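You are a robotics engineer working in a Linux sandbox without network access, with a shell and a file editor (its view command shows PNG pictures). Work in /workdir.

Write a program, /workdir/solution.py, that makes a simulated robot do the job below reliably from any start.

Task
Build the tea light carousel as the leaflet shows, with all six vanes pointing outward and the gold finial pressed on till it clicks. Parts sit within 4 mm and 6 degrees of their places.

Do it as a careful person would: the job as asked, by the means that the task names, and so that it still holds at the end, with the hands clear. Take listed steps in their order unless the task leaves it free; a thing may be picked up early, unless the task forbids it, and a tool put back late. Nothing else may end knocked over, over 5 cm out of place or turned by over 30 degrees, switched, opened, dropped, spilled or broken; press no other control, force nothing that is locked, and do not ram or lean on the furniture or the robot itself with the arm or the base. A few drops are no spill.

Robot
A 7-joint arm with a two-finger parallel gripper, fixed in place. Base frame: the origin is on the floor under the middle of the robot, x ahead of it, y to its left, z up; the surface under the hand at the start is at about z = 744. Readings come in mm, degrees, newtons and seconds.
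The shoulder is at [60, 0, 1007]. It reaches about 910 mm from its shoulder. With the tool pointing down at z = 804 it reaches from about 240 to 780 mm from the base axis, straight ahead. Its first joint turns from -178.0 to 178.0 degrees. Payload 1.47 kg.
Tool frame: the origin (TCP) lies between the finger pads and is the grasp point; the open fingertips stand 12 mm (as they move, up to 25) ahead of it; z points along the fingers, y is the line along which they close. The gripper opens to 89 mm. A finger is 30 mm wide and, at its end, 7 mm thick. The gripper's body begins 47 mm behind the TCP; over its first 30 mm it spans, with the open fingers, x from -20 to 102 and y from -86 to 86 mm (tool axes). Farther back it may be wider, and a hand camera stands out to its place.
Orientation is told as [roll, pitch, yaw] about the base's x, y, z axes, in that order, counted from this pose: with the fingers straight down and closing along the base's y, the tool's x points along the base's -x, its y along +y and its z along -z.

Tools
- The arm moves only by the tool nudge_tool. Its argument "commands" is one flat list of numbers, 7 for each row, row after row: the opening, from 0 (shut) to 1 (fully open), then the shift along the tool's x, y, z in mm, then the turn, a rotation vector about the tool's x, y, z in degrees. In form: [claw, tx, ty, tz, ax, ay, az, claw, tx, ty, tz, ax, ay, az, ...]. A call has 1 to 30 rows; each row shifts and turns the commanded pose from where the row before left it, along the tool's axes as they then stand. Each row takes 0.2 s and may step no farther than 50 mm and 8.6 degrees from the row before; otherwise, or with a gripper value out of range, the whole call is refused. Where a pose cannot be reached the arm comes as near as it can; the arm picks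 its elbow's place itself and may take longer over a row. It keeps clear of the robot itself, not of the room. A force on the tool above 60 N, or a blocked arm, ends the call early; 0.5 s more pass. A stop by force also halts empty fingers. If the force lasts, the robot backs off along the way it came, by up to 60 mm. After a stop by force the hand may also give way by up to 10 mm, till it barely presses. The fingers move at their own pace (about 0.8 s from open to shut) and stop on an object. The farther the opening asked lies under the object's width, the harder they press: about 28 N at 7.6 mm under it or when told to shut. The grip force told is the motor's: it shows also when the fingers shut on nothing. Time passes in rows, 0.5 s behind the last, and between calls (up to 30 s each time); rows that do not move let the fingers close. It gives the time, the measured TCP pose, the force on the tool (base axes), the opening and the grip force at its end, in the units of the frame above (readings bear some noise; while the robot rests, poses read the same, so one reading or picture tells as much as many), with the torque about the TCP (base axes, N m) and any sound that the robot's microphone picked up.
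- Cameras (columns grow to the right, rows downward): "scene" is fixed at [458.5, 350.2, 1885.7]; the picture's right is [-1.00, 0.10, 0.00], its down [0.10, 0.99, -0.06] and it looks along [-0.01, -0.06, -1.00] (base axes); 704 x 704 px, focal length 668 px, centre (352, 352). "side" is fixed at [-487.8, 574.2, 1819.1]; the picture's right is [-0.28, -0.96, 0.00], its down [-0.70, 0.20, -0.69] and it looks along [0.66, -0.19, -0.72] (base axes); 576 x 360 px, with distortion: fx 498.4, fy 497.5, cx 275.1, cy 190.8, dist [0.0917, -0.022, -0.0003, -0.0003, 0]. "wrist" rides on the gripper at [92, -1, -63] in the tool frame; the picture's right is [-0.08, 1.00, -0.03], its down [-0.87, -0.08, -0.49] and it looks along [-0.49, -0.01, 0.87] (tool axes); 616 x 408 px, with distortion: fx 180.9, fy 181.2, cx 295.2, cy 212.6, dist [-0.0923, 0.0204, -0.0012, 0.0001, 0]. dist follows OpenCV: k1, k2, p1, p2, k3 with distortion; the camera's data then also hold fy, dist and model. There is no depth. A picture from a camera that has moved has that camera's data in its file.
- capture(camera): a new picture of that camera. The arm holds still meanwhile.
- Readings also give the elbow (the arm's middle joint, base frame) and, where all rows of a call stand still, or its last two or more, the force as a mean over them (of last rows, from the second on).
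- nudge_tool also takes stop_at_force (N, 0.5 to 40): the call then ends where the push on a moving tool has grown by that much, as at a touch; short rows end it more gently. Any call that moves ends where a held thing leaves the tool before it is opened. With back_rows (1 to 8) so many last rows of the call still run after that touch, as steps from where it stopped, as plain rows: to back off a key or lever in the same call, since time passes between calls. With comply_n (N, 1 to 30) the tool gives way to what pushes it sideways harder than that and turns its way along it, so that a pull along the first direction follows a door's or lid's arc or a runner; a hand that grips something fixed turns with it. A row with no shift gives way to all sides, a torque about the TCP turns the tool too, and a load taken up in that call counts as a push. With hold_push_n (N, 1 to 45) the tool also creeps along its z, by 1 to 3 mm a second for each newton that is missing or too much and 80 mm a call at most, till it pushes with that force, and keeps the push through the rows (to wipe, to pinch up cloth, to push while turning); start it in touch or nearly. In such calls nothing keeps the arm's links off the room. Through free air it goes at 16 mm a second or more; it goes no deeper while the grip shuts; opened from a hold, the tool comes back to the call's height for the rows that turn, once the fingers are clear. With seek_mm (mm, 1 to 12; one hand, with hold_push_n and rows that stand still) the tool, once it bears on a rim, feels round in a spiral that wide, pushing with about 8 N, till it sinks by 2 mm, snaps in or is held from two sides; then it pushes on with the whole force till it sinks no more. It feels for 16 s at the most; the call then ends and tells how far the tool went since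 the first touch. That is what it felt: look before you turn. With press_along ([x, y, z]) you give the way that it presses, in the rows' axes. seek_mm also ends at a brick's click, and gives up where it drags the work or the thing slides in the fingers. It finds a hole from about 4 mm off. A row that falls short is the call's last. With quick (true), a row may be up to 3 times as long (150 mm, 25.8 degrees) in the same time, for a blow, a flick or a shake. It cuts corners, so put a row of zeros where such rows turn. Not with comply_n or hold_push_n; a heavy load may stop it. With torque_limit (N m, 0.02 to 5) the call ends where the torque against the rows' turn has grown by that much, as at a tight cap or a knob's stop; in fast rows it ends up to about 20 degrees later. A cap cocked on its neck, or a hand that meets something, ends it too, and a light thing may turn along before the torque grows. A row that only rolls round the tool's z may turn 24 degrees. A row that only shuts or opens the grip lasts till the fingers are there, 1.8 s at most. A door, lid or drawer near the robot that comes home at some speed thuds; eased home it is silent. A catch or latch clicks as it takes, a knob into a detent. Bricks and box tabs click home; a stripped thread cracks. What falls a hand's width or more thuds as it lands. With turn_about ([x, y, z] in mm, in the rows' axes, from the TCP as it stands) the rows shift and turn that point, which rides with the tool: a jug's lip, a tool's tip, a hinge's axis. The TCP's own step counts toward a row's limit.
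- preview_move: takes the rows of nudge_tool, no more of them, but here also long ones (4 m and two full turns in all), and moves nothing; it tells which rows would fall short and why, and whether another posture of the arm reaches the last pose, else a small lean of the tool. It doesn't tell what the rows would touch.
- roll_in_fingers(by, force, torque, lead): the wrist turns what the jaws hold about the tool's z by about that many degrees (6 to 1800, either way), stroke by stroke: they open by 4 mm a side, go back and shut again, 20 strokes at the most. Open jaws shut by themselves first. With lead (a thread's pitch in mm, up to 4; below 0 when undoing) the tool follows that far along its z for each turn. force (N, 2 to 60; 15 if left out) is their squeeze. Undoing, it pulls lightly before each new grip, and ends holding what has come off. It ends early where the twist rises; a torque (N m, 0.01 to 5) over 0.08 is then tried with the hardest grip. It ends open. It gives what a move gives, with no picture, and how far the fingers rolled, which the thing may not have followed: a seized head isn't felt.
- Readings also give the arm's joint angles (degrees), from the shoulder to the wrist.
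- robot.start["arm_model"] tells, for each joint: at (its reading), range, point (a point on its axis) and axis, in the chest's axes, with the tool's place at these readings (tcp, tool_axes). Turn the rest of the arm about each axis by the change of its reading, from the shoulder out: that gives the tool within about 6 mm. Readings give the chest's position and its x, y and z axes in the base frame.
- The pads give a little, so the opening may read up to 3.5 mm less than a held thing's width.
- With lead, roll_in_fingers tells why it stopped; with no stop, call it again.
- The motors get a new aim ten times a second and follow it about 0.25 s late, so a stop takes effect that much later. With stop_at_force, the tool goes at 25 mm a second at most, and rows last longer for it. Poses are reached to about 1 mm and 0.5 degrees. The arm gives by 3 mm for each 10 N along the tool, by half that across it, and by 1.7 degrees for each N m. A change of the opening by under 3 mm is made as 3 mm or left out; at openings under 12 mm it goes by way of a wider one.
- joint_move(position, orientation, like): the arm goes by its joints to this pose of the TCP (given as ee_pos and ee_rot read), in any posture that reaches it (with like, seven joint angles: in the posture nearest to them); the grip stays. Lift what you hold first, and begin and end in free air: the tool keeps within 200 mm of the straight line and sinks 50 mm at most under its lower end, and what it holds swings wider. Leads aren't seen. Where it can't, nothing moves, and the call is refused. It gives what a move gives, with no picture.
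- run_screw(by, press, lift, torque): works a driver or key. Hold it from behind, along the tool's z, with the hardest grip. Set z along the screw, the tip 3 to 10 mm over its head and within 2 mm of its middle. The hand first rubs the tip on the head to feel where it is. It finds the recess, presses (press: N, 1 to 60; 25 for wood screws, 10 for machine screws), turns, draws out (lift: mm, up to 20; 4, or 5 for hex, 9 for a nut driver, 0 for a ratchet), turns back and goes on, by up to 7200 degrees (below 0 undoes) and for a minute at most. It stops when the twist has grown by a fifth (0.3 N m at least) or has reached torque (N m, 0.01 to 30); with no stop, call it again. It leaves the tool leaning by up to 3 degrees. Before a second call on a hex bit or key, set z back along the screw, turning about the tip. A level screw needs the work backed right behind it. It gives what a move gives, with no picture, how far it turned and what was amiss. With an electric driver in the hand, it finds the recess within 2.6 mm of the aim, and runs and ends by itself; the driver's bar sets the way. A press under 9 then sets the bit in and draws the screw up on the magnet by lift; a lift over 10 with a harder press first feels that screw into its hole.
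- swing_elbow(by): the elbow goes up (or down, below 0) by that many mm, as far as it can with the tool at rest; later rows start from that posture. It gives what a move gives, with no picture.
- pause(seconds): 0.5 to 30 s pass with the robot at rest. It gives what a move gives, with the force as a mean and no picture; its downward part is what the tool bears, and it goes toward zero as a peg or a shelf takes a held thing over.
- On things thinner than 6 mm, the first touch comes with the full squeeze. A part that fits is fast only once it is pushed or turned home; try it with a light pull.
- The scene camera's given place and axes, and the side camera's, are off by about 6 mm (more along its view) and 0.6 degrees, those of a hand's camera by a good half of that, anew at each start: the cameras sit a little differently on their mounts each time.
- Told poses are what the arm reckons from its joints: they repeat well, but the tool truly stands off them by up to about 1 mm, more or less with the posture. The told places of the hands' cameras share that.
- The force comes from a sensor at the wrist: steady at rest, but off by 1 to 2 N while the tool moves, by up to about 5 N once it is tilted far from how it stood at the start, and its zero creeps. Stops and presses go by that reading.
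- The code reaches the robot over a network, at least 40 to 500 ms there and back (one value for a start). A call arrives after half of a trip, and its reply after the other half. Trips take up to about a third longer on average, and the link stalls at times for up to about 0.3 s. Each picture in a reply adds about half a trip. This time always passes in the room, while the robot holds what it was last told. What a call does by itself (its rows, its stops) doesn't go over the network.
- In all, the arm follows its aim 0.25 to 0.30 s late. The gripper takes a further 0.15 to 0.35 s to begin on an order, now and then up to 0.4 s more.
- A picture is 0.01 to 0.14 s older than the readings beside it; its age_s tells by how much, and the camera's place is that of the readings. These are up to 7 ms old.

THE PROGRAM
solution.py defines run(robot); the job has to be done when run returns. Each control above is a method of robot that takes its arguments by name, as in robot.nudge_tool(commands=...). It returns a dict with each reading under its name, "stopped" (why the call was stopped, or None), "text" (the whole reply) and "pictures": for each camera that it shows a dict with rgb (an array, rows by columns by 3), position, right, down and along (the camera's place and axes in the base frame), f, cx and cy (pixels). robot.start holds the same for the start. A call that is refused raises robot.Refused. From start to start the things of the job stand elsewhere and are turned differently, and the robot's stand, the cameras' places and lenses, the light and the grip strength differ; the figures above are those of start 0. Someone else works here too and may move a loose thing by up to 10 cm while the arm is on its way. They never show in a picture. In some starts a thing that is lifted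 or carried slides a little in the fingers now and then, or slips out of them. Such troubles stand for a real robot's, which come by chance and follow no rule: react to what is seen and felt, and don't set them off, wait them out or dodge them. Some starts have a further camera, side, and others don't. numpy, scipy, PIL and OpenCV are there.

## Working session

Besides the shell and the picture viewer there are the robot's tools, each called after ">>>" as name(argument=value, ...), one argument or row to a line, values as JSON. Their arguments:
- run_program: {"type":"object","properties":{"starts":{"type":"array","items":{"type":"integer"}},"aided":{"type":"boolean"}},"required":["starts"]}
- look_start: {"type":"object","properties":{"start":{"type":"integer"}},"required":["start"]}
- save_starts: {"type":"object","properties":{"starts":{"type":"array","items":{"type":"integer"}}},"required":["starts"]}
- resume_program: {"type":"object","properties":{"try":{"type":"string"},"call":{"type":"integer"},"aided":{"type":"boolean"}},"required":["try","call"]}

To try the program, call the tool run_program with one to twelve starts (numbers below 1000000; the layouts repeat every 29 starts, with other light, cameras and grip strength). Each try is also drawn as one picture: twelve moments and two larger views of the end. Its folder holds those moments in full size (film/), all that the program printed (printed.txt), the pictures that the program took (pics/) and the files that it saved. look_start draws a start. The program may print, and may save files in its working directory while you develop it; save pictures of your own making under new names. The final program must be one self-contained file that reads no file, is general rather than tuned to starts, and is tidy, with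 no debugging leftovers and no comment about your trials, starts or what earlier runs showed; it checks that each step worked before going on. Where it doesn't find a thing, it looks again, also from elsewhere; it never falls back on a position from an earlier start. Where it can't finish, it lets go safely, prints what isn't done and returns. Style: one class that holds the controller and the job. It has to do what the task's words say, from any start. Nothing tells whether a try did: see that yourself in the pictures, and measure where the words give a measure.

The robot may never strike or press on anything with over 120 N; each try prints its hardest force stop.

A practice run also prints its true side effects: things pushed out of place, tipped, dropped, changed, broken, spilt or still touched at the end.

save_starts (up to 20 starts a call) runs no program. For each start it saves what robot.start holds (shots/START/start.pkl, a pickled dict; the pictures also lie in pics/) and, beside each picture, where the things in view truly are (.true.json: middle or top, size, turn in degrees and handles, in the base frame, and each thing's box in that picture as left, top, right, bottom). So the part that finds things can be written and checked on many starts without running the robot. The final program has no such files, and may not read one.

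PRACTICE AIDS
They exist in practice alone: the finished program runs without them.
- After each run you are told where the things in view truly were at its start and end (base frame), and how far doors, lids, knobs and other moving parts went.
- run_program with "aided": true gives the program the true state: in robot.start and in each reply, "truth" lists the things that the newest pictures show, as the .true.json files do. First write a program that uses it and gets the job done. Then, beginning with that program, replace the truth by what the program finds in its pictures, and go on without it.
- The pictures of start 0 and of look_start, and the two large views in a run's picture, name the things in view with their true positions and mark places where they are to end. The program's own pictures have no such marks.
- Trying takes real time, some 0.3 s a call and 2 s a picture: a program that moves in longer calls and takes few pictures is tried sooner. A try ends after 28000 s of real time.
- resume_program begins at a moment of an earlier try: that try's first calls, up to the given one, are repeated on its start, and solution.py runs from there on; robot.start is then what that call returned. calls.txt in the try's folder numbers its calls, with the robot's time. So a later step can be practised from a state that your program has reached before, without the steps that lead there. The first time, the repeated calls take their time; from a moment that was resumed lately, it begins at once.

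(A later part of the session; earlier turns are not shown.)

```bash
cd /workdir; cat dev/head.py dev/geom.py dev/shapes.py
```

```text
import copy
import re
from collections import Counter, namedtuple
from contextlib import suppress
from functools import cached_property, lru_cache, partial
from itertools import islice, product

import cv2
import numpy as np
from scipy.optimize import least_squares
from scipy.spatial import ConvexHull, cKDTree
from scipy.spatial.transform import Rotation

UP = np.array([0.0, 0.0, 1.0])
FINGERS_DOWN = np.diag([-1.0, 1.0, -1.0])
FULL_OPENING = 88.8

# The robot's own mast, which the elbow has to keep away from.
MAST = np.array([-100.0, 165.0])

# The kit's measures in mm for a base of 224 mm, each from its part's own origin.
BASE_TOP, RING_TOP, SOCKET_TOP, RING_ORBIT = 19.7, 24.5, 49.5, 85.0
SPINDLE_FOOT, COLLAR_TOP, SHAFT_TOP, PIN_TOP, BLOCK_TOP = 34.0, 7.0, 141.6, 171.1, 40.0
DISC_TOP, PEG_TOP, PEG_ORBIT = 5.9, 14.6, 35.0
HUB_TOP, HOLE_ORBIT, FINIAL_TOP, BALL_RADIUS = 15.8, 20.0, 44.9, 9.65
STEM_HALF, VANE_PEG = 5.9, 19.4

# Colour classes: mean and spread of log(R/G), log(B/G) and log(G), each taken against the table's.
PAINTS = [
    ("table", (0.00, 0.00, 0.00), (0.06, 0.09, 0.25)),
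    ("table", (0.04, -0.03, -0.45), (0.07, 0.11, 0.35)),
    ("green", (-0.47, -0.46, 0.00), (0.17, 0.19, 0.45)),
    ("red", (1.10, 0.18, -0.50), (0.22, 0.16, 0.42)),
    ("red", (0.72, 0.13, 0.05), (0.11, 0.12, 0.24)),
    ("wood", (0.37, -0.09, 0.55), (0.07, 0.10, 0.25)),
    ("wood", (0.43, -0.24, 0.15), (0.07, 0.11, 0.28)),
    ("brown", (0.50, 0.00, -0.45), (0.10, 0.13, 0.36)),
    ("brown", (0.41, 0.07, 0.00), (0.06, 0.08, 0.22)),
    ("gold", (0.45, -0.85, 0.20), (0.12, 0.35, 0.50)),
    ("white", (0.22, 0.15, 0.75), (0.05, 0.08, 0.28)),
    ("grey", (0.18, 0.15, -0.40), (0.07, 0.10, 0.70)),
]

ROUND = ("base", "turntable", "hub", "spindle", "tea light", "tree", "finial")

# How far a thing may stray in x, y, z (mm) and about them (degrees), on the table or on other things.
SLIDING = (5, 5, 0.05, 0.02, 0.02, 5)
LEANING = (5, 5, 5, 8, 8, 5)

# By how much the fingers open to let go of a part, and how far they may squeeze a tea light's thin cup.
RELEASE, SQUEEZE = 5.0, 2.4

# Where a part is offered to its seat, in mm toward the camera and across; a new look precedes each group.
SEARCH = ([(0, 0)], [(0, 0), (1.3, 0), (-1.3, 0)], [(0, 1.3), (0, -1.3), (2.6, 0), (-2.6, 0)])

# How often one step is tried.
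TRIES = 12

Fit = namedtuple("Fit", "pose support supports covariance")

# The tool's pose in the part's frame; short is how far above its seat the part has to be let go.
Grasp = namedtuple("Grasp", "pose width opening short cost firm")

# The leaflet's steps in their order: where each part sits on its bearer, and how deep it goes in.
Seat = namedtuple("Seat", "bearer height orbit depth")
STEPS = {
    "tea light": Seat("base", BASE_TOP, RING_ORBIT, RING_TOP - BASE_TOP),
    "spindle": Seat("base", BASE_TOP + SPINDLE_FOOT, 0, SOCKET_TOP - BASE_TOP),
    "turntable": Seat("spindle", COLLAR_TOP, 0, PIN_TOP - COLLAR_TOP),
    "tree": Seat("turntable", DISC_TOP, PEG_ORBIT, PEG_TOP - DISC_TOP),
    "hub": Seat("spindle", SHAFT_TOP, 0, PIN_TOP - SHAFT_TOP),
    "finial": Seat("hub", HUB_TOP, 0, PIN_TOP - SHAFT_TOP - HUB_TOP),
    "vane": Seat("hub", HUB_TOP + STEM_HALF, HOLE_ORBIT, VANE_PEG - STEM_HALF),
}


class Trouble(Exception):
    """A step did not go as planned."""


def unit(v):
    return v / np.maximum(np.linalg.norm(v, axis=-1, keepdims=True), 1e-12)


def best(scored):
    """Of (score, anything) pairs, the one with the highest score."""
    return max(scored, key=lambda pair: pair[0])


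def turn(vector):
    """Rotation matrix of a rotation vector in degrees."""
    return Rotation.from_rotvec(vector, degrees=True).as_matrix()


def turn_of(R):
    return Rotation.from_matrix(R).as_rotvec(degrees=True)


def rx(a):
    return turn([a, 0, 0])


def ry(a):
    return turn([0, a, 0])


def rz(a):
    return turn([0, 0, a])


def toward(azimuth):
    a = np.radians(azimuth)
    return np.stack([np.cos(a), np.sin(a), 0 * a], -1)


def azimuth_of(v):
    return float(np.degrees(np.arctan2(v[1], v[0])))


def wrap(angle, period=360.0):
    return (angle + period / 2) % period - period / 2


def hand(azimuth, lean=0.0):
    """Fingers down with the camera toward the azimuth; a positive lean lowers the camera."""
    return rz(azimuth) @ np.diag([1.0, -1.0, -1.0]) @ ry(-lean)
class Pose:
    """A place and axes; poses chain with @."""

    def __init__(self, p=(0, 0, 0), R=None):
        self.p = np.array(p, float)
        self.R = np.eye(3) if R is None else np.array(R, float)

    def __matmul__(self, other):
        return Pose(self.p + self.R @ other.p, self.R @ other.R)

    def __call__(self, points):
        return np.asarray(points, float) @ self.R.T + self.p

    def inv(self):
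        return Pose(-self.p @ self.R, self.R.T)

    def shifted(self, by):
        return Pose(self.p + by, self.R)

    def raised(self, by):
        return self.shifted(by * UP)

    def twisted(self, twist):
        """Shifted by twist[:3] and turned about its own place by twist[3:], in outer axes."""
        return Pose(self.p + twist[:3], turn(twist[3:]) @ self.R)


class Solid:
    """A convex body lofted through polygons, with points along its edges."""

    def __init__(self, rings, paint, pitch=2.0, mark=False):
        rings = np.array(rings, float)
        self.rings, self.paint, self.pitch, self.mark = rings, paint, pitch, mark
        self.corners = rings.reshape(-1, 3)
        self.middle = middle = self.corners.mean(0)
        self.radius = np.linalg.norm(self.corners - middle, axis=1).max()
        after = np.roll(rings, -1, 1)

        def outward(normals, at):
            return unit(normals) * np.sign(((at - middle) * normals).sum(-1, keepdims=True))

        sides = outward(np.cross(after[1:] - rings[:-1], rings[1:] - after[:-1]), rings[:-1])
        ends = rings[[0, -1]]
        caps = outward(np.cross(ends, np.roll(ends, -1, 1)).sum(1), ends[:, 0])
        self.normals = np.vstack([sides.reshape(-1, 3), caps])
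        self.offsets = (self.normals * np.vstack([rings[:-1].reshape(-1, 3), ends[:, 0]])).sum(1)
        tiers = np.concatenate([np.broadcast_to(caps[0], sides[:1].shape), sides,
                                np.broadcast_to(caps[1], sides[:1].shape)])
        around = np.stack([rings, after, tiers[:-1], tiers[1:]], 2)
        along = np.stack([rings[:-1], rings[1:], sides, np.roll(sides, 1, 1)], 2)
        if mark:
            edges = around[-1][:, [0, 1, 3, 3]]
        else:
            edges = np.vstack([around.reshape(-1, 4, 3), along.reshape(-1, 4, 3)])
        counts = np.maximum(1, (np.linalg.norm(edges[:, 1] - edges[:, 0], axis=1) / pitch + 0.437).astype(int))
        share = np.concatenate([(np.arange(n) + 0.5) / n for n in counts])[:, None]
        a, b, left, right = np.repeat(edges, counts, 0).transpose(1, 0, 2)
        self.edges = np.stack([a + share * (b - a), unit(b - a), left, right], 1)

    def placed(self, pose):
        return Solid(pose(self.rings), self.paint, self.pitch, self.mark)

    def distance(self, points):
        return (points @ self.normals.T - self.offsets).max(-1)

    def hides(self, points, eye, grow):
        """Which points this body, grown by so much, hides from the eye."""
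        start = points @ self.normals.T - self.offsets - grow
        slope = (eye - points) @ self.normals.T
        at = -start / np.where(np.abs(slope) < 1e-9, 1e-9, slope)
        enters = np.where(slope <= -1e-9, at, 0).max(1, initial=0)
        leaves = np.where(slope > -1e-9, at, 1).min(1, initial=1)
        return enters < leaves


def lathe(profile, paint, at=(0, 0), sides=None, **more):
    """A round body from (radius, height) pairs."""
    sides = sides or int(np.clip(10 * np.sqrt(max(r for r, _ in profile)) + 0.37, 16, 96))
    circle = toward(np.arange(sides) * 360 / sides)
    return Solid([r * circle + [at[0], at[1], z] for r, z in profile], paint, **more)


def prism(outline, low, high, paint, **more):
    return Solid([[(x, y, z) for x, y in outline] for z in (low, high)], paint, **more)


def box(xs, ys, zs, paint, **more):
    return prism([(xs[0], ys[0]), (xs[1], ys[0]), (xs[1], ys[1]), (xs[0], ys[1])], *zs, paint, **more)


def round_hole(radius, z, at=(0, 0)):
    return lathe([(radius, z - 0.1), (radius, z)], "hole", at, mark=True)


def square_hole(x, half, z):
    return box((x - half, x + half), (-half, half), (z - 0.1, z), "hole", mark=True)


class Shape:
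    """A union of convex bodies, with the rims of its holes as marks. Edges count up to span from its axis."""

    def __init__(self, parts, scale=1.0, creases=True, span=np.inf):
        self.parts = [Solid(s.rings * scale, s.paint, s.pitch * scale, s.mark) for s in parts]
        self.solids = [s for s in self.parts if not s.mark]
        edges = np.vstack([s.edges for s in self.parts])
        paints = np.concatenate([[s.paint] * len(s.edges) for s in self.parts])
        near = np.hypot(*edges[:, 0, :2].T) < span
        self.edges, self.paints = edges[near], paints[near]
        fold = (self.edges[:, 2] * self.edges[:, 3]).sum(1)
        self.sharp = creases & (fold < 0.82) | (self.paints == "hole")
        self.corners = np.vstack([s.corners for s in self.solids])
        self.middle = (self.corners.min(0) + self.corners.max(0)) / 2
        self.radius = np.linalg.norm(self.corners - self.middle, axis=1).max()

    def hides(self, points, eye, grow):
        hidden, rays = np.zeros(len(points), bool), unit(points - eye)
        for solid in self.solids:
            to_middle = solid.middle - eye
            ask = ~hidden & (to_middle @ to_middle - (rays @ to_middle) ** 2 < (solid.radius + 2 * abs(grow)) ** 2)
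            if ask.any():
                hidden[ask] = solid.hides(points[ask], eye, grow)
        return hidden

    def seen_edges(self, pose, view, blockers=(), among=True):
        """Indices of the edge points that show as lines in the view."""
        eye = pose.inv()(view.at)
        facing = ((eye - self.edges[:, :1]) * self.edges[:, 2:]).sum(2) > 0
        index = np.flatnonzero(among & np.where(self.sharp, facing.any(1), facing[:, 0] != facing[:, 1]))
        index = index[view.shows(pose(self.edges[index, 0]))]
        index = index[~self.hides(self.edges[index, 0], eye, -0.12)]
        for shape, place in blockers:
            local = place.inv()
            index = index[~shape.hides((local @ pose)(self.edges[index, 0]), local(view.at), 1.2)]
        return index
def ball(radius, z):
    return [(max(radius * np.cos(a), 0.05), z + radius * np.sin(a)) for a in np.radians(np.arange(-90, 91, 15))]


def resting(z=0.0, pitch=0.0, roll=0.0):
    return Pose([0, 0, z], ry(pitch) @ rx(roll))


class Kind:
    """One sort of thing: its shape, its main colour and the ways in which it can lie, or lean on something.

    period is the turn about its own z that leaves it unchanged, 0 for any turn; signs tell its top from its bottom."""

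    def __init__(self, name, scale, parts, paint, count=1, period=0, rests=(resting(),), face=None, signs=()):
        self.name, self.paint, self.count, self.period = name, paint, count, period
        self.shape = Shape(parts, scale)
        self.signs = [Solid(sign.rings * scale, sign.paint) for sign in signs]
        self.rests = [Pose(rest.p * scale, rest.R) for rest in rests]
        slants = product((-15, 30), (-30, 150)) if name == "vane" else product((20, 45, 70), [0])
        self.slants = [self.grounded(resting(0, pitch, roll)) for pitch, roll in slants]
        painted = Shape(face, scale).solids if face else [s for s in self.shape.solids if s.paint == paint]
        self.patches = [np.vstack([s.corners, s.edges[::7, 0]]) for s in painted]

    def face(self, pose):
        """The convex patches, as points, that show the thing's colour. A tea light is bright only where it faces up."""
        if self.name != "tea light":
            return self.patches
        heights = self.shape.corners @ (np.sign(pose.R[2, 2]) * UP if abs(pose.R[2, 2]) > 0.4 else pose.R[2])
        return [self.shape.corners[heights > heights.max() - 2.5]]

    def grounded(self, pose):
        return pose.raised(-pose(self.shape.corners)[:, 2].min())

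    def centred(self, rest):
        """A way of lying, with the thing's middle over the origin."""
        return rest.shifted(-rest(self.shape.middle) * [1, 1, 0])

    def yaws(self, rest, spot):
        """The turns that are worth trying for one that lies at a spot."""
        if self.name == "leaflet":
            return azimuth_of(spot) + np.arange(-70, 71, 10)
        if rest.R[2, 2] < 0.9999:
            return np.arange(0, 360, 10)
        return [0] if self.name in ROUND else np.arange(0, self.period, 10)


def make_kinds(scale):
    """The kit and the things around it, in mm for a base of 224 mm."""
    quarters = toward(np.arange(0, 360, 90))
    base = [lathe([(112, 0), (112, 16.5), (109.3, 19.7)], "red"),
            lathe([(9, 19.7), (9, SOCKET_TOP)], "gold"), round_hole(5.95, SOCKET_TOP)]
    for at in RING_ORBIT * quarters:
        base += [lathe([(23.05, 19.7), (23.05, 24.5)], "gold", at), round_hole(20.6, 24.5, at)]
    spindle = [lathe([(3, -SPINDLE_FOOT), (4, 2 - SPINDLE_FOOT), (4, 0)], "gold"), lathe([(12, 0), (12, COLLAR_TOP)], "wood"),
               lathe([(7, COLLAR_TOP), (7, SHAFT_TOP - 2), (6, SHAFT_TOP)], "wood", pitch=3),
               lathe([(3.9, SHAFT_TOP), (3.9, PIN_TOP - 2), (2.9, PIN_TOP)], "gold")]
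    turntable = [lathe([(48.9, 0), (48.9, DISC_TOP)], "white"), lathe([(13, DISC_TOP), (13, 27.7)], "white"),
                 round_hole(7.5, 27.7)]
    turntable += [lathe([(2.9, DISC_TOP), (2.9, PEG_TOP - 1), (2.3, PEG_TOP)], "wood", at)
                  for at in PEG_ORBIT * quarters]
    tree = [lathe([(10.95, 0), (10.95, 16)], "wood"), lathe([(10.65, 16), (6, 29.7)], "green"),
            lathe([(8.9, 29.7), (3.95, 43.7)], "green"), lathe([(6.8, 43.7), (0.6, 58)], "green")]
    hub = [lathe([(28.5, 0), (28.5, HUB_TOP)], "red")]
    hub += [square_hole(HOLE_ORBIT, half, z).placed(Pose(R=rz(a)))
            for a in range(0, 360, 60) for half, z in ((4.65, HUB_TOP), (3.5, HUB_TOP - 1.3))]
    finial = [lathe([(9.95, 0), (9.95, 24), (5.4, 26.8)], "gold"), lathe(ball(BALL_RADIUS, FINIAL_TOP - BALL_RADIUS), "gold")]
    square = np.array([(-1, -1, 0), (1, -1, 0), (1, 1, 0), (-1, 1, 0)])
    blade = [(31.4, -9), (88.1, -22.8), (100, -14.9), (100, 14.9), (88.1, 22.8), (31.4, 9)]
    vane = [box((-4.9, 37.1), (-5.4, 5.4), (-STEM_HALF, STEM_HALF), "wood"),
            Solid([half * square - z * UP for half, z in ((2.3, VANE_PEG), (3, VANE_PEG - 1), (3, STEM_HALF))], "wood"),
            prism(blade, -1, 1, "wood").placed(Pose(R=rx(30)))]
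    leaflet, sheet = ([Solid([[(0, y, 0), (156, y, 257), (x, y, z)] for y in (-212, 212)], "white", pitch=10)]
                      for x, z in ((290, 0), (157, 256)))
    kinds = [
        Kind("leaflet", 1.0, leaflet, "white", period=360, face=sheet),
        Kind("base", scale, base, "red", period=90),
        Kind("rack", scale, [box((-150, 150), (-22, 22), (-13, 13), "brown", pitch=4)], "brown", period=180,
             rests=(resting(13), resting(22, roll=90))),
        Kind("block", scale, [box((-35.5, 35.5), (-35.5, 35.5), (0, BLOCK_TOP), "brown")], "brown", period=90),
        Kind("turntable", scale, turntable, "white", period=90),
        Kind("hub", scale, hub, "red", period=60, rests=(resting(), resting(28.5, 90)),
             signs=[round_hole(2.5, HUB_TOP, at) for at in HOLE_ORBIT * toward(np.arange(0, 360, 60))]),
        Kind("spindle", scale, spindle, "wood", rests=(resting(BLOCK_TOP), resting(12.2, 92.1))),
        Kind("vane", scale, vane, "wood", 6, 360,
             (resting(18.6, 10, -29), resting(16.6, 7.4, -41), resting(32, 2), resting(6.5, -7.4, -80),
              resting(7.2, 0, 165.3), resting(7.7, 0, 133))),
        Kind("tea light", scale, [lathe([(18.95, 0), (18.95, 15.4)], "white")], "white", 4, rests=(resting(), resting(18.95, 90)),
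             signs=[lathe([(2, 15), (2, 19)], "grey")]),
        Kind("tree", scale, tree, "green", 4, rests=(resting(), resting(13.1, 98.4))),
        Kind("finial", scale, finial, "gold", rests=(resting(9.95, 90), resting())),
    ]
    return {kind.name: kind for kind in kinds}


def tip_ahead(opening):
    """How far the fingertips stand ahead of the TCP; they swing on 55 mm links."""
    return np.sqrt(55**2 - (opening / 2 - 9) ** 2) - 29.9


@lru_cache(maxsize=None)
def gripper_shape(opening):
    """Fingers, links and body in the tool frame."""
    half, tip = opening / 2, tip_ahead(opening)
    swing = np.arcsin((half - 9) / 55) + np.radians(26.5)
    inner = [(half + 1, tip - 41), (half + 15, tip - 41), (half + 16, tip - 50), (27, -77), (13, -77)]
    outer = [(half + 15, tip - 42), (half + 31, tip - 56), (35 + 58 * np.sin(swing), 58 * np.cos(swing) - 91), (38, -96)]
    parts = []
    for side in (1, -1):
        parts += [box((-15, 15), (side * half, side * (half + 6.5)), (tip - 41, tip), "pad"),
                  box((-8, 8), (side * (half + 6), side * (half + 13)), (tip - 44, tip - 12), "grey")]
        parts += [Solid([[(x, side * y, z) for y, z in outline] for x in (-width, width)], "grey")
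                  for outline, width in ((inner, 15), (outer, 7))]
    parts.append(Solid([[(-x, -52, z), (x, -52, z), (x, 52, z), (-x, 52, z)] for x, z in ((21, -45), (38, -150))], "white"))
    parts.append(box((-56, -28), (-27, 27), (-122, -80), "grey"))
    return Shape(parts)


def skin(solids, pitch=7.0):
    """Points all over the surfaces of convex bodies."""
    points = []
    for solid in solids:
        spans = [np.arange(lo + 0.5, hi, pitch) for lo, hi in zip(solid.corners.min(0), solid.corners.max(0))]
        grid = np.stack(np.meshgrid(*spans), -1).reshape(-1, 3)
        depth = grid @ solid.normals.T - solid.offsets
        nearest, depth = depth.argmax(1), depth.max(1)
        shell = (depth < 0) & (depth > -pitch)
        creases = solid.edges[(solid.edges[:, 2] * solid.edges[:, 3]).sum(1) < 0.82, 0]
        points += [(grid - depth[:, None] * solid.normals[nearest])[shell], solid.corners, creases[::3]]
    return np.vstack(points)


def round_grasps(name, scale, upright):
    """Grasps across a round part whose axis has that upward share, with the tool leaning in the part's x-z plane.

    Those off the middle of the pads, or less deep, only serve to fetch the part from a tight spot."""
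    radius, low, along, play = {"tea light": (18.95, 5.6, 13, 12), "spindle": (7, 114, 100, 14),
                                "turntable": (13, 7.6, 16, 12), "tree": (10.95, 2.8, 7, 10),
                                "hub": (28.5, 3.5, 13, 10), "finial": (9.95, 6, 10, 10)}[name]
    width, grasps, lying, inverted = 2 * radius * scale, [], abs(upright) < 0.7, upright <= -0.7
    leans = ((45, 53, 61, 75, 90, 105, 120) if lying else (52, 58, 64) if inverted else (34, 40) if name == "turntable"
             else (0, 10, 18, 26, 34))
    for lean, (aside, back) in product(sorted({*leans, *np.negative(leans)}), ((0, 0), (10, 0), (-10, 0), (0, 4.5))):
        R, usual = hand(0, lean), not (aside or back)
        reach, sink = 15 * np.abs(R[[0, 2], 0])
        if lying:
            tip = [np.sign(lean) * max(reach + 2.2 - width / 2, -9), 0, along * scale]
        else:
            beyond = 9 if inverted else 0 if aside else 1 if name == "turntable" else 5
            tip = [-np.sign(lean) * beyond, 0, low * scale + sink]
        short = max(1.2 * (name == "tea light"), 1.8 + sink - tip[2])
        pose = Pose(tip, R) @ Pose([aside, 0, -tip_ahead(width) - min(back, radius - 5.5)])
        grasps.append(Grasp(resting(HUB_TOP * scale, 180) @ pose if inverted else pose, width, width + (play if usual else 7), short,
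                            (100 / lean if inverted else lean / 45) ** 2 + 0.2 * (lean < 0) + 5 * (not usual), usual and abs(lean) < 65 and not inverted))
    return grasps


def vane_grasps(shape):
    """Grasps on a vane's stem or peg that miss the rest of it.

    The firm ones lie on the stem's flats, from above. From below, only those that lean far can turn the vane over."""
    stem, peg, blade = skin(shape.solids[:1], 1.0), skin(shape.solids[1:2], 1.0), skin(shape.solids[2:], 2.0)
    neck, grasps = blade[:, 0].min(), []
    ways = [*product((0, 180), (0, 6, 12), range(-40, 41, 10), (-1, 0.5, 2, 3.5), [neck - 17.5]),
            *product((0, 180), (20, 30, 42), range(-30, 31, 10), (2, 3.5, 5, 6.5), (neck - 17.5, neck - 13)),
            *product((0, 180), (52, 62, 70, 80), range(-30, 31, 10), (-0.5, 1, 2.5, 4, 5.5), (neck - 17.5, neck - 11.5)),
            *product([0], (180, 187), (-48, -55, -62), range(-13, -7), [neck - 10]),
            *product((0, 180), [180], range(-30, 31, 15), range(-6, 3, 2), [neck - 17.5]),
            *product((90, 270), range(135, 226, 15), [0], (-7.5, -9), [0])]
    for side, roll, lean, depth, along in ways:
        part, rest, askew = (peg, stem, 0) if side % 180 else (stem, np.vstack([peg, blade]), abs(wrap(roll, 90)))
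        tip = Pose(R=rx(roll)) @ Pose([along, 0, -depth], hand(side, lean))
        part, rest = tip.inv()(part), tip.inv()(rest)
        width, slack = np.ptp(part[:, 1]), 1.5 if askew > 15 else 0
        held = part[(np.abs(part[:, 0]) < 15) & (part[:, 2] < -2.2 * slack), 1]
        area = min((held > width / 2 - 1.5).sum(), (held < 1.5 - width / 2).sum())
        in_the_way = (np.abs(rest[:, 0]) < 16.5) & (rest[:, 2] < 0.5) & (np.abs(rest[:, 1]) > width / 2 + slack)
        if area > (45 if slack else 28) and not in_the_way.any():
            cost = 300 / area + 0.06 * askew + (lean / 35) ** 2 + (side > 0) + 20 * (roll > 90 and lean > -45)
            firm = roll < 15 and area > 90
            grasps.append(Grasp(tip @ Pose(-tip_ahead(width) * UP), width, width + 7, 0, cost, firm))
    return grasps


def squared(vane):
    """A vane's pose in the tool frame once the pads have turned its stem flat between them."""
    flat, pivot = np.abs(vane.R[1]).argmax(), vane([14, 0, 0])
    swing = np.cross(vane.R[:, flat] * np.sign(vane.R[1, flat]), [0, 1, 0])
    return Pose(pivot * [1, 0, 1], turn(unit(swing) * np.degrees(np.arcsin(np.linalg.norm(swing))))) @ vane.shifted(-pivot)


class Thing:
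    """A thing on the table. Once built in, it has a bearer and a slot on it."""

    def __init__(self, kind, pose):
        self.kind, self.name = kind, kind.name
        self.seen_close = False
        self.bearer = self.slot = None
        self.riders = []
        self.pose = pose
        self.move_to(pose)

    def move_to(self, pose):
        """Takes the riders along, and notes the room that the thing and all that is under it take up."""
        for rider in self.riders:
            rider.move_to(pose @ self.pose.inv() @ rider.pose)
        self.pose, self.middle, self.columns = pose, pose(self.kind.shape.middle), []
        for solid in self.kind.shape.solids:
            corners = pose(solid.corners)
            corners = np.vstack([corners, corners - 400 * UP])
            faces = np.unique(ConvexHull(corners).equations.round(5), axis=0)
            self.columns.append((corners.min(0), corners.max(0), faces))

    def with_riders(self):
        """The shape of the thing together with what sits on it."""
        riders = [solid.placed(self.pose.inv() @ rider.pose) for rider in self.riders for solid in rider.kind.shape.solids]
        return Shape(self.kind.shape.parts + riders, span=self.kind.shape.radius + 20)

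    def distance(self, points, margins, far):
        """The least distance of points, each less its margin, as long as it is under far."""
        near = np.hypot(*(points - self.middle)[:, :2].T) < self.kind.shape.radius + margins + far
        points, margins, least = points[near], margins[near], far
        for low, high, faces in self.columns if near.any() else ():
            outside = np.maximum(low - points, points - high).max(1)
            near = outside < margins + least
            if near.any():
                gaps = np.maximum((points[near] @ faces[:, :3].T + faces[:, 3]).max(1), outside[near])
                least = min(least, (gaps - margins[near]).min())
        return least
```

```bash
cd /workdir; cat dev/kin.py dev/view.py
```

```text
class Arm:
    """Kinematics of the arm, batched over postures."""

    def __init__(self, start):
        model = start["arm_model"]
        points = np.array(model["point"] + [model["tcp"]], float)
        axes = unit(np.array(model["axis"], float))
        tool = np.array(model["tool_axes"], float).T
        for j, angle in enumerate(model["at"]):
            back = turn(-angle * axes[j])
            points[j + 1:] = (points[j + 1:] - points[j]) @ back.T + points[j]
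            axes[j + 1:] = axes[j + 1:] @ back.T
            tool = back @ tool
        self.shoulder = points[0] + np.array(start["chest position"], float)
        self.links = np.diff(points, axis=0)
        self.axes = axes
        self.cross = np.array([np.cross(np.eye(3), a) for a in axes])
        self.tool = Rotation.from_matrix(tool).as_matrix()
        self.low, self.high = np.array(model["range"], float).T

    def forward(self, q):
        """Joint points (the TCP last), joint axes and tool axes for postures q."""
        a = np.radians(np.atleast_2d(q))
        R = np.broadcast_to(np.eye(3), (len(a), 3, 3))
        points, axes = [np.broadcast_to(self.shoulder, (len(a), 3))], []
        for j, K in enumerate(self.cross):
            axes.append(R @ self.axes[j])
            s, c = np.sin(a[:, j, None, None]), np.cos(a[:, j, None, None])
            R = R @ (np.eye(3) + s * K + (1 - c) * (K @ K))
            points.append(points[-1] + R @ self.links[j])
        return np.stack(points, 1), np.stack(axes, 1), R @ self.tool

    def balls(self, q):
        """Centres and radii of balls that cover the arm from the shoulder to the flange."""
        points, axes, R = (each[0] for each in self.forward(q))
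        elbow, wrist = points[3], points[5]
        forearm = wrist + axes[4] * ((elbow - wrist) @ axes[4])
        stretches = [(self.shoulder, elbow, 5, 90), (forearm, wrist, 8, 68), (wrist, wrist, 1, 78),
                     (points[7] - 175 * R[:, 2], points[7] - 265 * R[:, 2], 4, 52)]
        return (np.vstack([np.linspace(a, b, n) for a, b, n, _ in stretches]),
                np.concatenate([np.full(n, radius) for _, _, n, radius in stretches]))

    def seed(self, p, R):
        """An elbow-up posture near each pose."""
        wrist = p - 247 * R[:, :, 2] - self.shoulder
        heading = np.arctan2(wrist[:, 1], wrist[:, 0])
        ahead = np.stack([np.cos(heading), np.sin(heading), 0 * heading], 1)
        pitch = np.arctan2((R[:, :, 2] * ahead).sum(1), -R[:, 2, 2])
        r = np.hypot(wrist[:, 0], wrist[:, 1]) - 76 * np.cos(pitch)
        h = wrist[:, 2] - 76 * np.sin(pitch)
        d = np.clip(np.hypot(r, h), 120, 640)
        upper, fore = 297.7, 351.2
        q = np.zeros((len(p), 7))
        q[:, 0] = np.degrees(heading)
        q[:, 1] = np.degrees(np.arctan2(r, h) - np.arccos((upper**2 + d**2 - fore**2) / (2 * upper * d))) - 10.2
        q[:, 3] = 202.9 - np.degrees(np.arccos((upper**2 + fore**2 - d**2) / (2 * upper * fore)))
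        q[:, 5] = 180 - np.degrees(pitch) - q[:, 1] - q[:, 3]
        rest = self.forward(q)[2].transpose(0, 2, 1) @ R
        q[:, 6] = np.degrees(np.arctan2(rest[:, 1, 0] - rest[:, 0, 1], rest[:, 0, 0] + rest[:, 1, 1]))
        return q

    def solve(self, p, R, q=None):
        """Postures for the poses, and how awkward each is (inf where out of reach)."""
        p, R = np.reshape(p, (-1, 3)).astype(float), np.reshape(R, (-1, 3, 3))
        q = self.seed(p, R) if q is None else np.array(np.broadcast_to(q, (len(p), 7)), float)
        low, high = self.low + 10, self.high - 10
        low[[3, 5]] = 36, 5
        ease = np.tile([1, 1, 0.35, 1, 1, 1, 1.0], (len(q), 1))
        for _ in range(22):
            q = np.clip(q, low, high)
            points, axes, now = self.forward(q)
            J = np.concatenate([np.cross(axes, points[:, -1:] - points[:, :-1]) / 300, axes], 2).transpose(0, 2, 1)
            miss = np.concatenate([(p - points[:, -1]) / 300,
                                   Rotation.from_matrix(R @ now.transpose(0, 2, 1)).as_rotvec()], 1)
            free = ease
            for _ in range(2):
                W = J * free[:, None]
                step = np.linalg.solve(W @ J.transpose(0, 2, 1) + 1e-3 * np.eye(6), miss[..., None])
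                step = (W.transpose(0, 2, 1) @ step)[..., 0]
                free = ease * ~((q <= low) & (step < 0) | (q >= high) & (step > 0))
            q = q + np.degrees(step) / np.maximum(1, np.abs(step).max(1, keepdims=True) / 0.3)
        q = np.clip(q, low, high)
        nimble = np.linalg.svd(J, compute_uv=False)[:, -1]
        awkward = (0.1 / nimble) ** 2 + (q[:, 2] / 50) ** 2 + (q[:, 4] / 100) ** 2 + (q[:, 6] / 160) ** 6
        awkward += (np.maximum(195 - np.hypot(*(points[:, 3, :2] - MAST).T), 0) / 25) ** 2
        stretched = (np.maximum(62 - q[:, 3], 0) / 12) ** 2
        return q, np.where((np.abs(miss).max(1) < 2e-3) & (awkward < 4), awkward + stretched, np.inf)
def sample(image, pixels):
    """Bilinear values of an image at pixels of any array shape."""
    flat = np.asarray(pixels, np.float32).reshape(-1, 2)
    padded = np.zeros((-(-max(len(flat), 1) // 1024) * 1024, 2), np.float32)
    padded[:len(flat)] = flat
    values = cv2.remap(image, padded.reshape(-1, 1024, 2), None, cv2.INTER_LINEAR, borderMode=cv2.BORDER_REPLICATE)
    return values.reshape(len(padded), -1)[:len(flat)].reshape(np.shape(pixels)[:-1] + image.shape[2:])


def crop(image, corner, size):
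    """A window of an image, with zeros beyond its border."""
    shift = np.array([[1, 0, -corner[0]], [0, 1, -corner[1]]], float)
    return cv2.warpAffine(image, shift, (int(size[0]), int(size[1])), flags=cv2.INTER_NEAREST)


def grown(mask, by):
    return cv2.dilate(mask.astype(np.uint8), cv2.getStructuringElement(cv2.MORPH_ELLIPSE, (2 * by + 1,) * 2)) > 0


class View:
    """One picture with its camera; the columns of R are right, down and along."""

    def __init__(self, picture):
        self.rgb = np.asarray(picture["rgb"], np.float32)
        self.size = np.array(self.rgb.shape[1::-1])
        self.at = np.array(picture["position"], float)
        self.R = Rotation.from_matrix(np.stack([picture[k] for k in ("right", "down", "along")], 1)).as_matrix()
        self.f = np.array([picture["f"], picture.get("fy", picture["f"])], float)
        self.centre = np.array([picture["cx"], picture["cy"]], float) - 0.5
        self.dist = np.array(picture.get("dist", np.zeros(5)), float)
        radii = np.linspace(0, 3, 301)
        bent = radii * (1 + radii**2 * (self.dist[0] + radii**2 * (self.dist[1] + radii**2 * self.dist[4])))
        sound = np.cumprod((np.gradient(bent, radii) > 0.3) & (bent < 0.9 * self.size.max() / self.f[0])) > 0
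        self.widest = radii[sound][-1]
        self.robot = []

    def moved(self, pose):
        other = copy.copy(self)
        other.at, other.R = pose.p, pose.R
        return other

    @property
    def pose(self):
        return Pose(self.at, self.R)

    def behind(self, blockers):
        """The same picture with more that stands in the way."""
        other = copy.copy(self)
        other.robot = [*self.robot, *blockers]
        return other

    def within(self, frame):
        """The same picture with everything told in another frame."""
        other = self.moved(frame.inv() @ self.pose)
        other.robot = [(shape, frame.inv() @ pose) for shape, pose in self.robot]
        return other

    def project(self, points):
        c = (points - self.at) @ self.R
        depth = np.maximum(c[..., 2], np.hypot(c[..., 0], c[..., 1]) / 6 + 1e-6)
        x, y = c[..., 0] / depth, c[..., 1] / depth
        k1, k2, p1, p2, k3 = self.dist
        r2 = np.minimum(x * x + y * y, self.widest**2)
        k = 1 + r2 * (k1 + r2 * (k2 + r2 * k3))
        bent = np.stack([x * k + 2 * p1 * x * y + p2 * (r2 + 2 * x * x),
                         y * k + p1 * (r2 + 2 * y * y) + 2 * p2 * x * y], -1)
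        return bent * self.f + self.centre

    def rays(self, pixels):
        bent = ((np.asarray(pixels, float) - self.centre) / self.f).reshape(-1, 1, 2)
        xy = cv2.undistortPointsIter(bent, np.eye(3), self.dist, None, None, (cv2.TERM_CRITERIA_COUNT, 20, 0))[:, 0]
        return unit(np.c_[xy, np.ones(len(xy))] @ self.R.T)

    def on_level(self, pixels, z):
        """Where the pixels' rays come down to a height; far away for those that do not."""
        rays = self.rays(pixels)
        return self.at + rays * (abs(self.at[2] - z) / np.maximum(-rays[:, 2:], 1e-3))

    def shows(self, points, border=4):
        pixels = self.project(points)
        ahead = (points - self.at) @ self.R[:, 2] > 8
        return ahead & ((pixels >= border) & (pixels < self.size - 1 - border)).all(-1)

    def pixels_per_mm(self, point):
        return self.f[0] / max((point - self.at) @ self.R[:, 2], 40)

    @cached_property
    def paints(self):
        """For each colour class, how likely each pixel is of it."""
        logs = np.log(cv2.GaussianBlur(self.rgb, (0, 0), 0.7) + 4)
        tones = np.dstack([logs[..., 0] - logs[..., 1], logs[..., 2] - logs[..., 1], logs[..., 1]])
        some = tones[::3, ::3].reshape(-1, 3)
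        green = some[(some[:, 0] + 0.35 * some[:, 1] < -0.11) & (some[:, 1] > -0.55) & (some[:, 2] > 3.4)]
        tones -= np.median(green, 0) if len(green) > 200 else np.array([-0.18, -0.25, 4.45], np.float32)
        odds = {}
        for name, mean, spread in PAINTS:
            away = (((tones - np.float32(mean)) / np.float32(spread)) ** 2).sum(2)
            odds[name] = odds.get(name, 0) + (1 + away / 12) ** -7.5 / np.float32(np.prod(spread))
        odds["white"] += 1e3 * (self.rgb.min(2) > 232)
        total = sum(odds.values()) + 1e-12
        paints = {name: odd / total for name, odd in odds.items()}
        near_gold = np.minimum(1, 4 * cv2.GaussianBlur(paints["gold"], (0, 0), 2.5))
        paints["gold"], paints["wood"] = paints["gold"] + paints["wood"] * near_gold, paints["wood"] + 0.7 * paints["gold"]
        return paints

    def painted(self, paint):
        """The picture with nothing in it but one colour's patches."""
        other = copy.copy(self)
        other.rgb = np.dstack([200 * (self.paints[paint] > 0.3)] * 3).astype(np.float32)
        other.rgb = cv2.GaussianBlur(cv2.morphologyEx(other.rgb, cv2.MORPH_CLOSE, np.ones((9, 9))), (0, 0), 1)
        return other

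    def table_mask(self):
        felt = cv2.morphologyEx((self.paints["table"] > 0.5).astype(np.uint8), cv2.MORPH_OPEN, np.ones((9, 9)))
        _, labels, stats, _ = cv2.connectedComponentsWithStats(felt)
        areas, mask = stats[1:, cv2.CC_STAT_AREA], np.zeros_like(felt)
        if len(areas):
            large = np.isin(labels, 1 + np.flatnonzero(areas > 0.1 * areas.max()))
            cv2.fillConvexPoly(mask, cv2.convexHull(cv2.findNonZero(large.astype(np.uint8))), 1)
        return mask > 0

    def balls_mask(self, centres, radii):
        mask = np.zeros(self.size[::-1], np.uint8)
        for centre, radius in zip(centres, radii):
            cv2.circle(mask, self.project(centre).astype(int).tolist(), int(radius * self.pixels_per_mm(centre)), 1, -1)
        return mask > 0

    def outline(self, bodies, pose, pad=0):
        """The mask of convex bodies, given by their points, and the pixel of its corner."""
        hulls = [np.clip(self.project(pose(points)), -200, self.size + 200) for points in bodies]
        corner = np.floor(np.vstack(hulls).min(0)).astype(int) - pad
        size = np.ceil(np.vstack(hulls).max(0)).astype(int) + pad + 1 - corner
        fine = np.zeros(3 * size[::-1], np.uint8)
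        for hull in hulls:
            cv2.fillConvexPoly(fine, cv2.convexHull(np.round(3 * (hull - corner) + 1).astype(np.int32)), 1)
        return fine[1::3, 1::3] > 0, corner

    def covered_by(self, solids, pose, grow):
        bodies = [np.vstack([solid.corners, solid.edges[::5, 0]]) for solid in solids]
        bodies = [points[unit(pose(points) - self.at) @ self.R[:, 2] > 0.15] for points in bodies]
        if not any(map(len, bodies)):
            return np.zeros(self.size[::-1], bool)
        mask, corner = self.outline(filter(len, bodies), pose, grow)
        return crop(grown(mask, grow).astype(np.uint8), -corner, self.size) > 0

    def gripper_mask(self, grow):
        shape, pose = self.robot[0]
        return self.covered_by(shape.solids, pose, grow)

    def share(self, kind, pose, hidden):
        """The share of a thing's outline that has its colour; nan where the place does not show."""
        mask, corner = self.outline(kind.face(pose), pose)
        shown = mask & (crop((~hidden).astype(np.uint8), corner, mask.shape[::-1]) > 0)
        paint = crop(self.paints[kind.paint], corner, mask.shape[::-1])
        return paint[shown].mean() if shown.sum() > 0.5 * mask.sum() else np.nan

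    def is_plain(self, solids, pose):
        """Whether the picture is smooth where some small bodies ought to show; None if they are out of sight."""
        logs = np.log(self.rgb.mean(2) + 4)
        detail = np.abs(cv2.GaussianBlur(logs, (0, 0), 0.9) - cv2.GaussianBlur(logs, (0, 0), 2.0))
        mask = self.covered_by(solids, pose, 0)
        shown = mask & ~self.gripper_mask(4)
        return detail[shown].max() < 0.033 if shown.sum() > 0.9 * mask.sum() else None

    def slide(self, kind, pose, likeness, reach):
        """Slides a thing on its level to where its colour fills its outline best; gives the score too."""
        middle = pose(np.vstack(kind.face(pose)).mean(0))
        zoom = self.pixels_per_mm(middle)
        rim, reach = int(np.clip(4 * zoom, 2, 6)), int(np.ceil(reach * zoom))
        mask, corner = self.outline(kind.face(pose), pose, rim)
        ring = grown(mask, rim) & ~mask
        kernel = (mask / max(mask.sum(), 1) - 0.7 * ring / max(ring.sum(), 1)).astype(np.float32)
        window = crop(likeness, corner - reach, np.array(mask.shape[::-1]) + 2 * reach)
        _, score, _, best = cv2.minMaxLoc(cv2.matchTemplate(window, kernel, cv2.TM_CCORR))
        pixel = self.project(middle)
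        before, after = self.on_level([pixel, pixel + best - reach], middle[2])
        return score, pose.shifted((after - before) * [1, 1, 0])

    def match_edges(self, points, tangents, reach):
        """For model edge points: the picture's nearest edge as an offset along a normal, a weight, a polarity."""
        pixels = self.project(points)
        along = unit(self.project(points + 0.2 * tangents) - pixels)
        across = along[:, ::-1] * [1, -1]
        span = np.ceil(2 * reach + 1.5)
        steps = np.arange(-span, span + 0.1, 0.5)
        grid = (pixels[:, None, None] + steps[:, None, None] * across[:, None, None]
                + np.array([-1.0, 0, 1])[:, None] * along[:, None, None])
        colours = sample(self.rgb, grid).mean(2)
        change = colours[:, 2:] - colours[:, :-2]
        grey = change.mean(2)
        slope = np.sqrt(grey**2 + 2 * ((change - grey[..., None]) ** 2).sum(2))
        steps, before, here, after = steps[2:-2], slope[:, :-2], slope[:, 1:-1], slope[:, 2:]
        merit = np.where((here >= before) & (here > after), here / (here + 15), 0) * np.exp(-0.5 * (steps / reach) ** 2)
        peak = np.arange(len(points)), merit.argmax(1)
        a, b, c = before[peak], here[peak], after[peak]
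        offset = steps[peak[1]] + 0.25 * np.clip((c - a) / np.maximum(2 * b - a - c, 1e-6), -1, 1)
        weight = np.clip((b - 3) / 9, 0, 1) * (merit[peak] > 0)
        pairs = cKDTree(pixels).query_pairs(4.0, output_type="ndarray")
        i, j = pairs.T
        apart = np.abs(((pixels[i] - pixels[j]) * across[i]).sum(1))
        alone = np.ones(len(points))
        alone[pairs[(np.abs((along[i] * along[j]).sum(1)) > 0.9) & (apart > 0.8) & (apart < 2.8)]] = 0.3
        return offset, across, weight, alone, grey[:, 1:-1][peak] / np.maximum(b, 1e-6)

    def edge_motion(self, points, across, pivot):
        """Pixels that edge points move along their normals for a twist of their body."""
        pixels = self.project(points)
        pull = np.stack([((self.project(points + 0.01 * e) - pixels) * across).sum(1) / 0.01 for e in np.eye(3)], 1)
        return np.hstack([pull, np.radians(np.cross(points - pivot, pull))])

    def best_turn(self, kind, pose, blockers, shape=None):
        """The turn of a round thing about its axis at which its holes, pegs, rings or, in its shape, riders show."""
        shape, period, scores = shape or kind.shape, 360 if shape else kind.period, []
        angles = np.arange(-period / 2, period / 2, 2.5)
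        for turned in (pose @ Pose(R=rz(angle)) for angle in angles):
            index = shape.seen_edges(turned, self, [*self.robot, *blockers], shape.paints != kind.paint)
            if len(index) < 12:
                scores.append(0)
                continue
            offset, _, weight, _, _ = self.match_edges(turned(shape.edges[index, 0]), shape.edges[index, 1] @ turned.R.T, 1.5)
            scores.append((weight * np.exp(-((offset / 1.5) ** 2))).sum() / (len(index) + 10))
        return pose @ Pose(R=rz(angles[np.argmax(scores - np.abs(angles) / 5000)]))

    def search(self, kind, likeness, level, near=None, reach=np.inf):
        """Scored poses for a kind of thing at the patches of its colour, the best for each patch and way of lying."""
        count, labels, stats, middles = cv2.connectedComponentsWithStats((likeness > 0.5).astype(np.uint8))
        found = []
        for stat, middle in zip(stats[1:], middles[1:]):
            for rest in kind.rests if stat[cv2.CC_STAT_AREA] >= 12 else ():
                centre = rest(max(kind.face(rest), key=lambda points: np.ptp(points, axis=0).sum()).mean(0))
                spot = self.on_level([middle], level + centre[2])[0]
                if np.linalg.norm(spot - self.at) > 2500 or near is not None and np.linalg.norm((spot - near)[:2]) > reach:
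                    continue

                def lying(yaw):
                    return Pose(spot, rz(yaw)) @ rest.shifted(-centre)

                if not 0.3 < stat[cv2.CC_STAT_AREA] / max(self.outline(kind.face(rest), lying(0))[0].sum(), 1) < 5:
                    continue
                yaws = kind.yaws(rest, spot)
                tries = [self.slide(kind, lying(yaw), likeness, 4 + 0.4 * kind.shape.radius) for yaw in yaws]
                pose = best(tries)[1]
                pivot = pose(kind.shape.middle)
                turns = [Pose(pivot, rz(a)) @ pose.shifted(-pivot) for a in ([0] if len(yaws) == 1 else range(-6, 7, 2))]
                found.append(best(self.slide(kind, p, likeness, 8) for p in turns))
        return found


def fit(views, shape, pose, spread, blockers=(), prior=None, reaches=(3, 2, 1.5, 1, 1)):
    """Lays a shape's edges on those in the pictures.

    spread is how far each twist may stray from the prior, or a matrix whose columns are such twists.
    The support is the share of the edges that the pictures bear out; supports tells it for each."""
    prior, stiffness = prior or pose, 25 * np.eye(7)
    spread = np.diag(spread) if np.ndim(spread) == 1 else spread
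    stiffness[:6, :6] = np.linalg.inv(spread @ spread.T)
    for step, reach in enumerate(reaches):
        if step % 2 == 0:
            seen = [shape.seen_edges(pose, view, [*view.robot, *blockers]) for view in views]
        information = stiffness.copy()
        pull = -stiffness @ np.r_[pose.p - prior.p, turn_of(pose.R @ prior.R.T), 0]
        borne, expected = np.zeros(len(views)), np.full(len(views), 5.0)
        for number, (view, index) in enumerate(zip(views, seen)):
            if len(index) < 12:
                continue
            points = pose(shape.edges[index, 0])
            offset, across, weight, alone, polarity = view.match_edges(points, shape.edges[index, 1] @ pose.R.T, reach)
            borne[number] = (alone * weight * np.exp(-((offset / 0.8) ** 2))).sum()
            expected[number] += alone.sum()
            weight = alone * weight / (1 + (offset / (0.6 * reach)) ** 2) ** 2
            weight *= 4 * min(1, 80 / max(weight.sum(), 1))
            J = np.c_[view.edge_motion(points, across, pose.p), polarity]
            information += J.T @ (J * weight[:, None])
            pull += J.T @ (weight * offset)
        pose = pose.twisted(np.linalg.solve(information, pull)[:6])
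    return Fit(pose, borne.sum() / expected.sum(), borne / expected, np.linalg.inv(information)[:6, :6])
```

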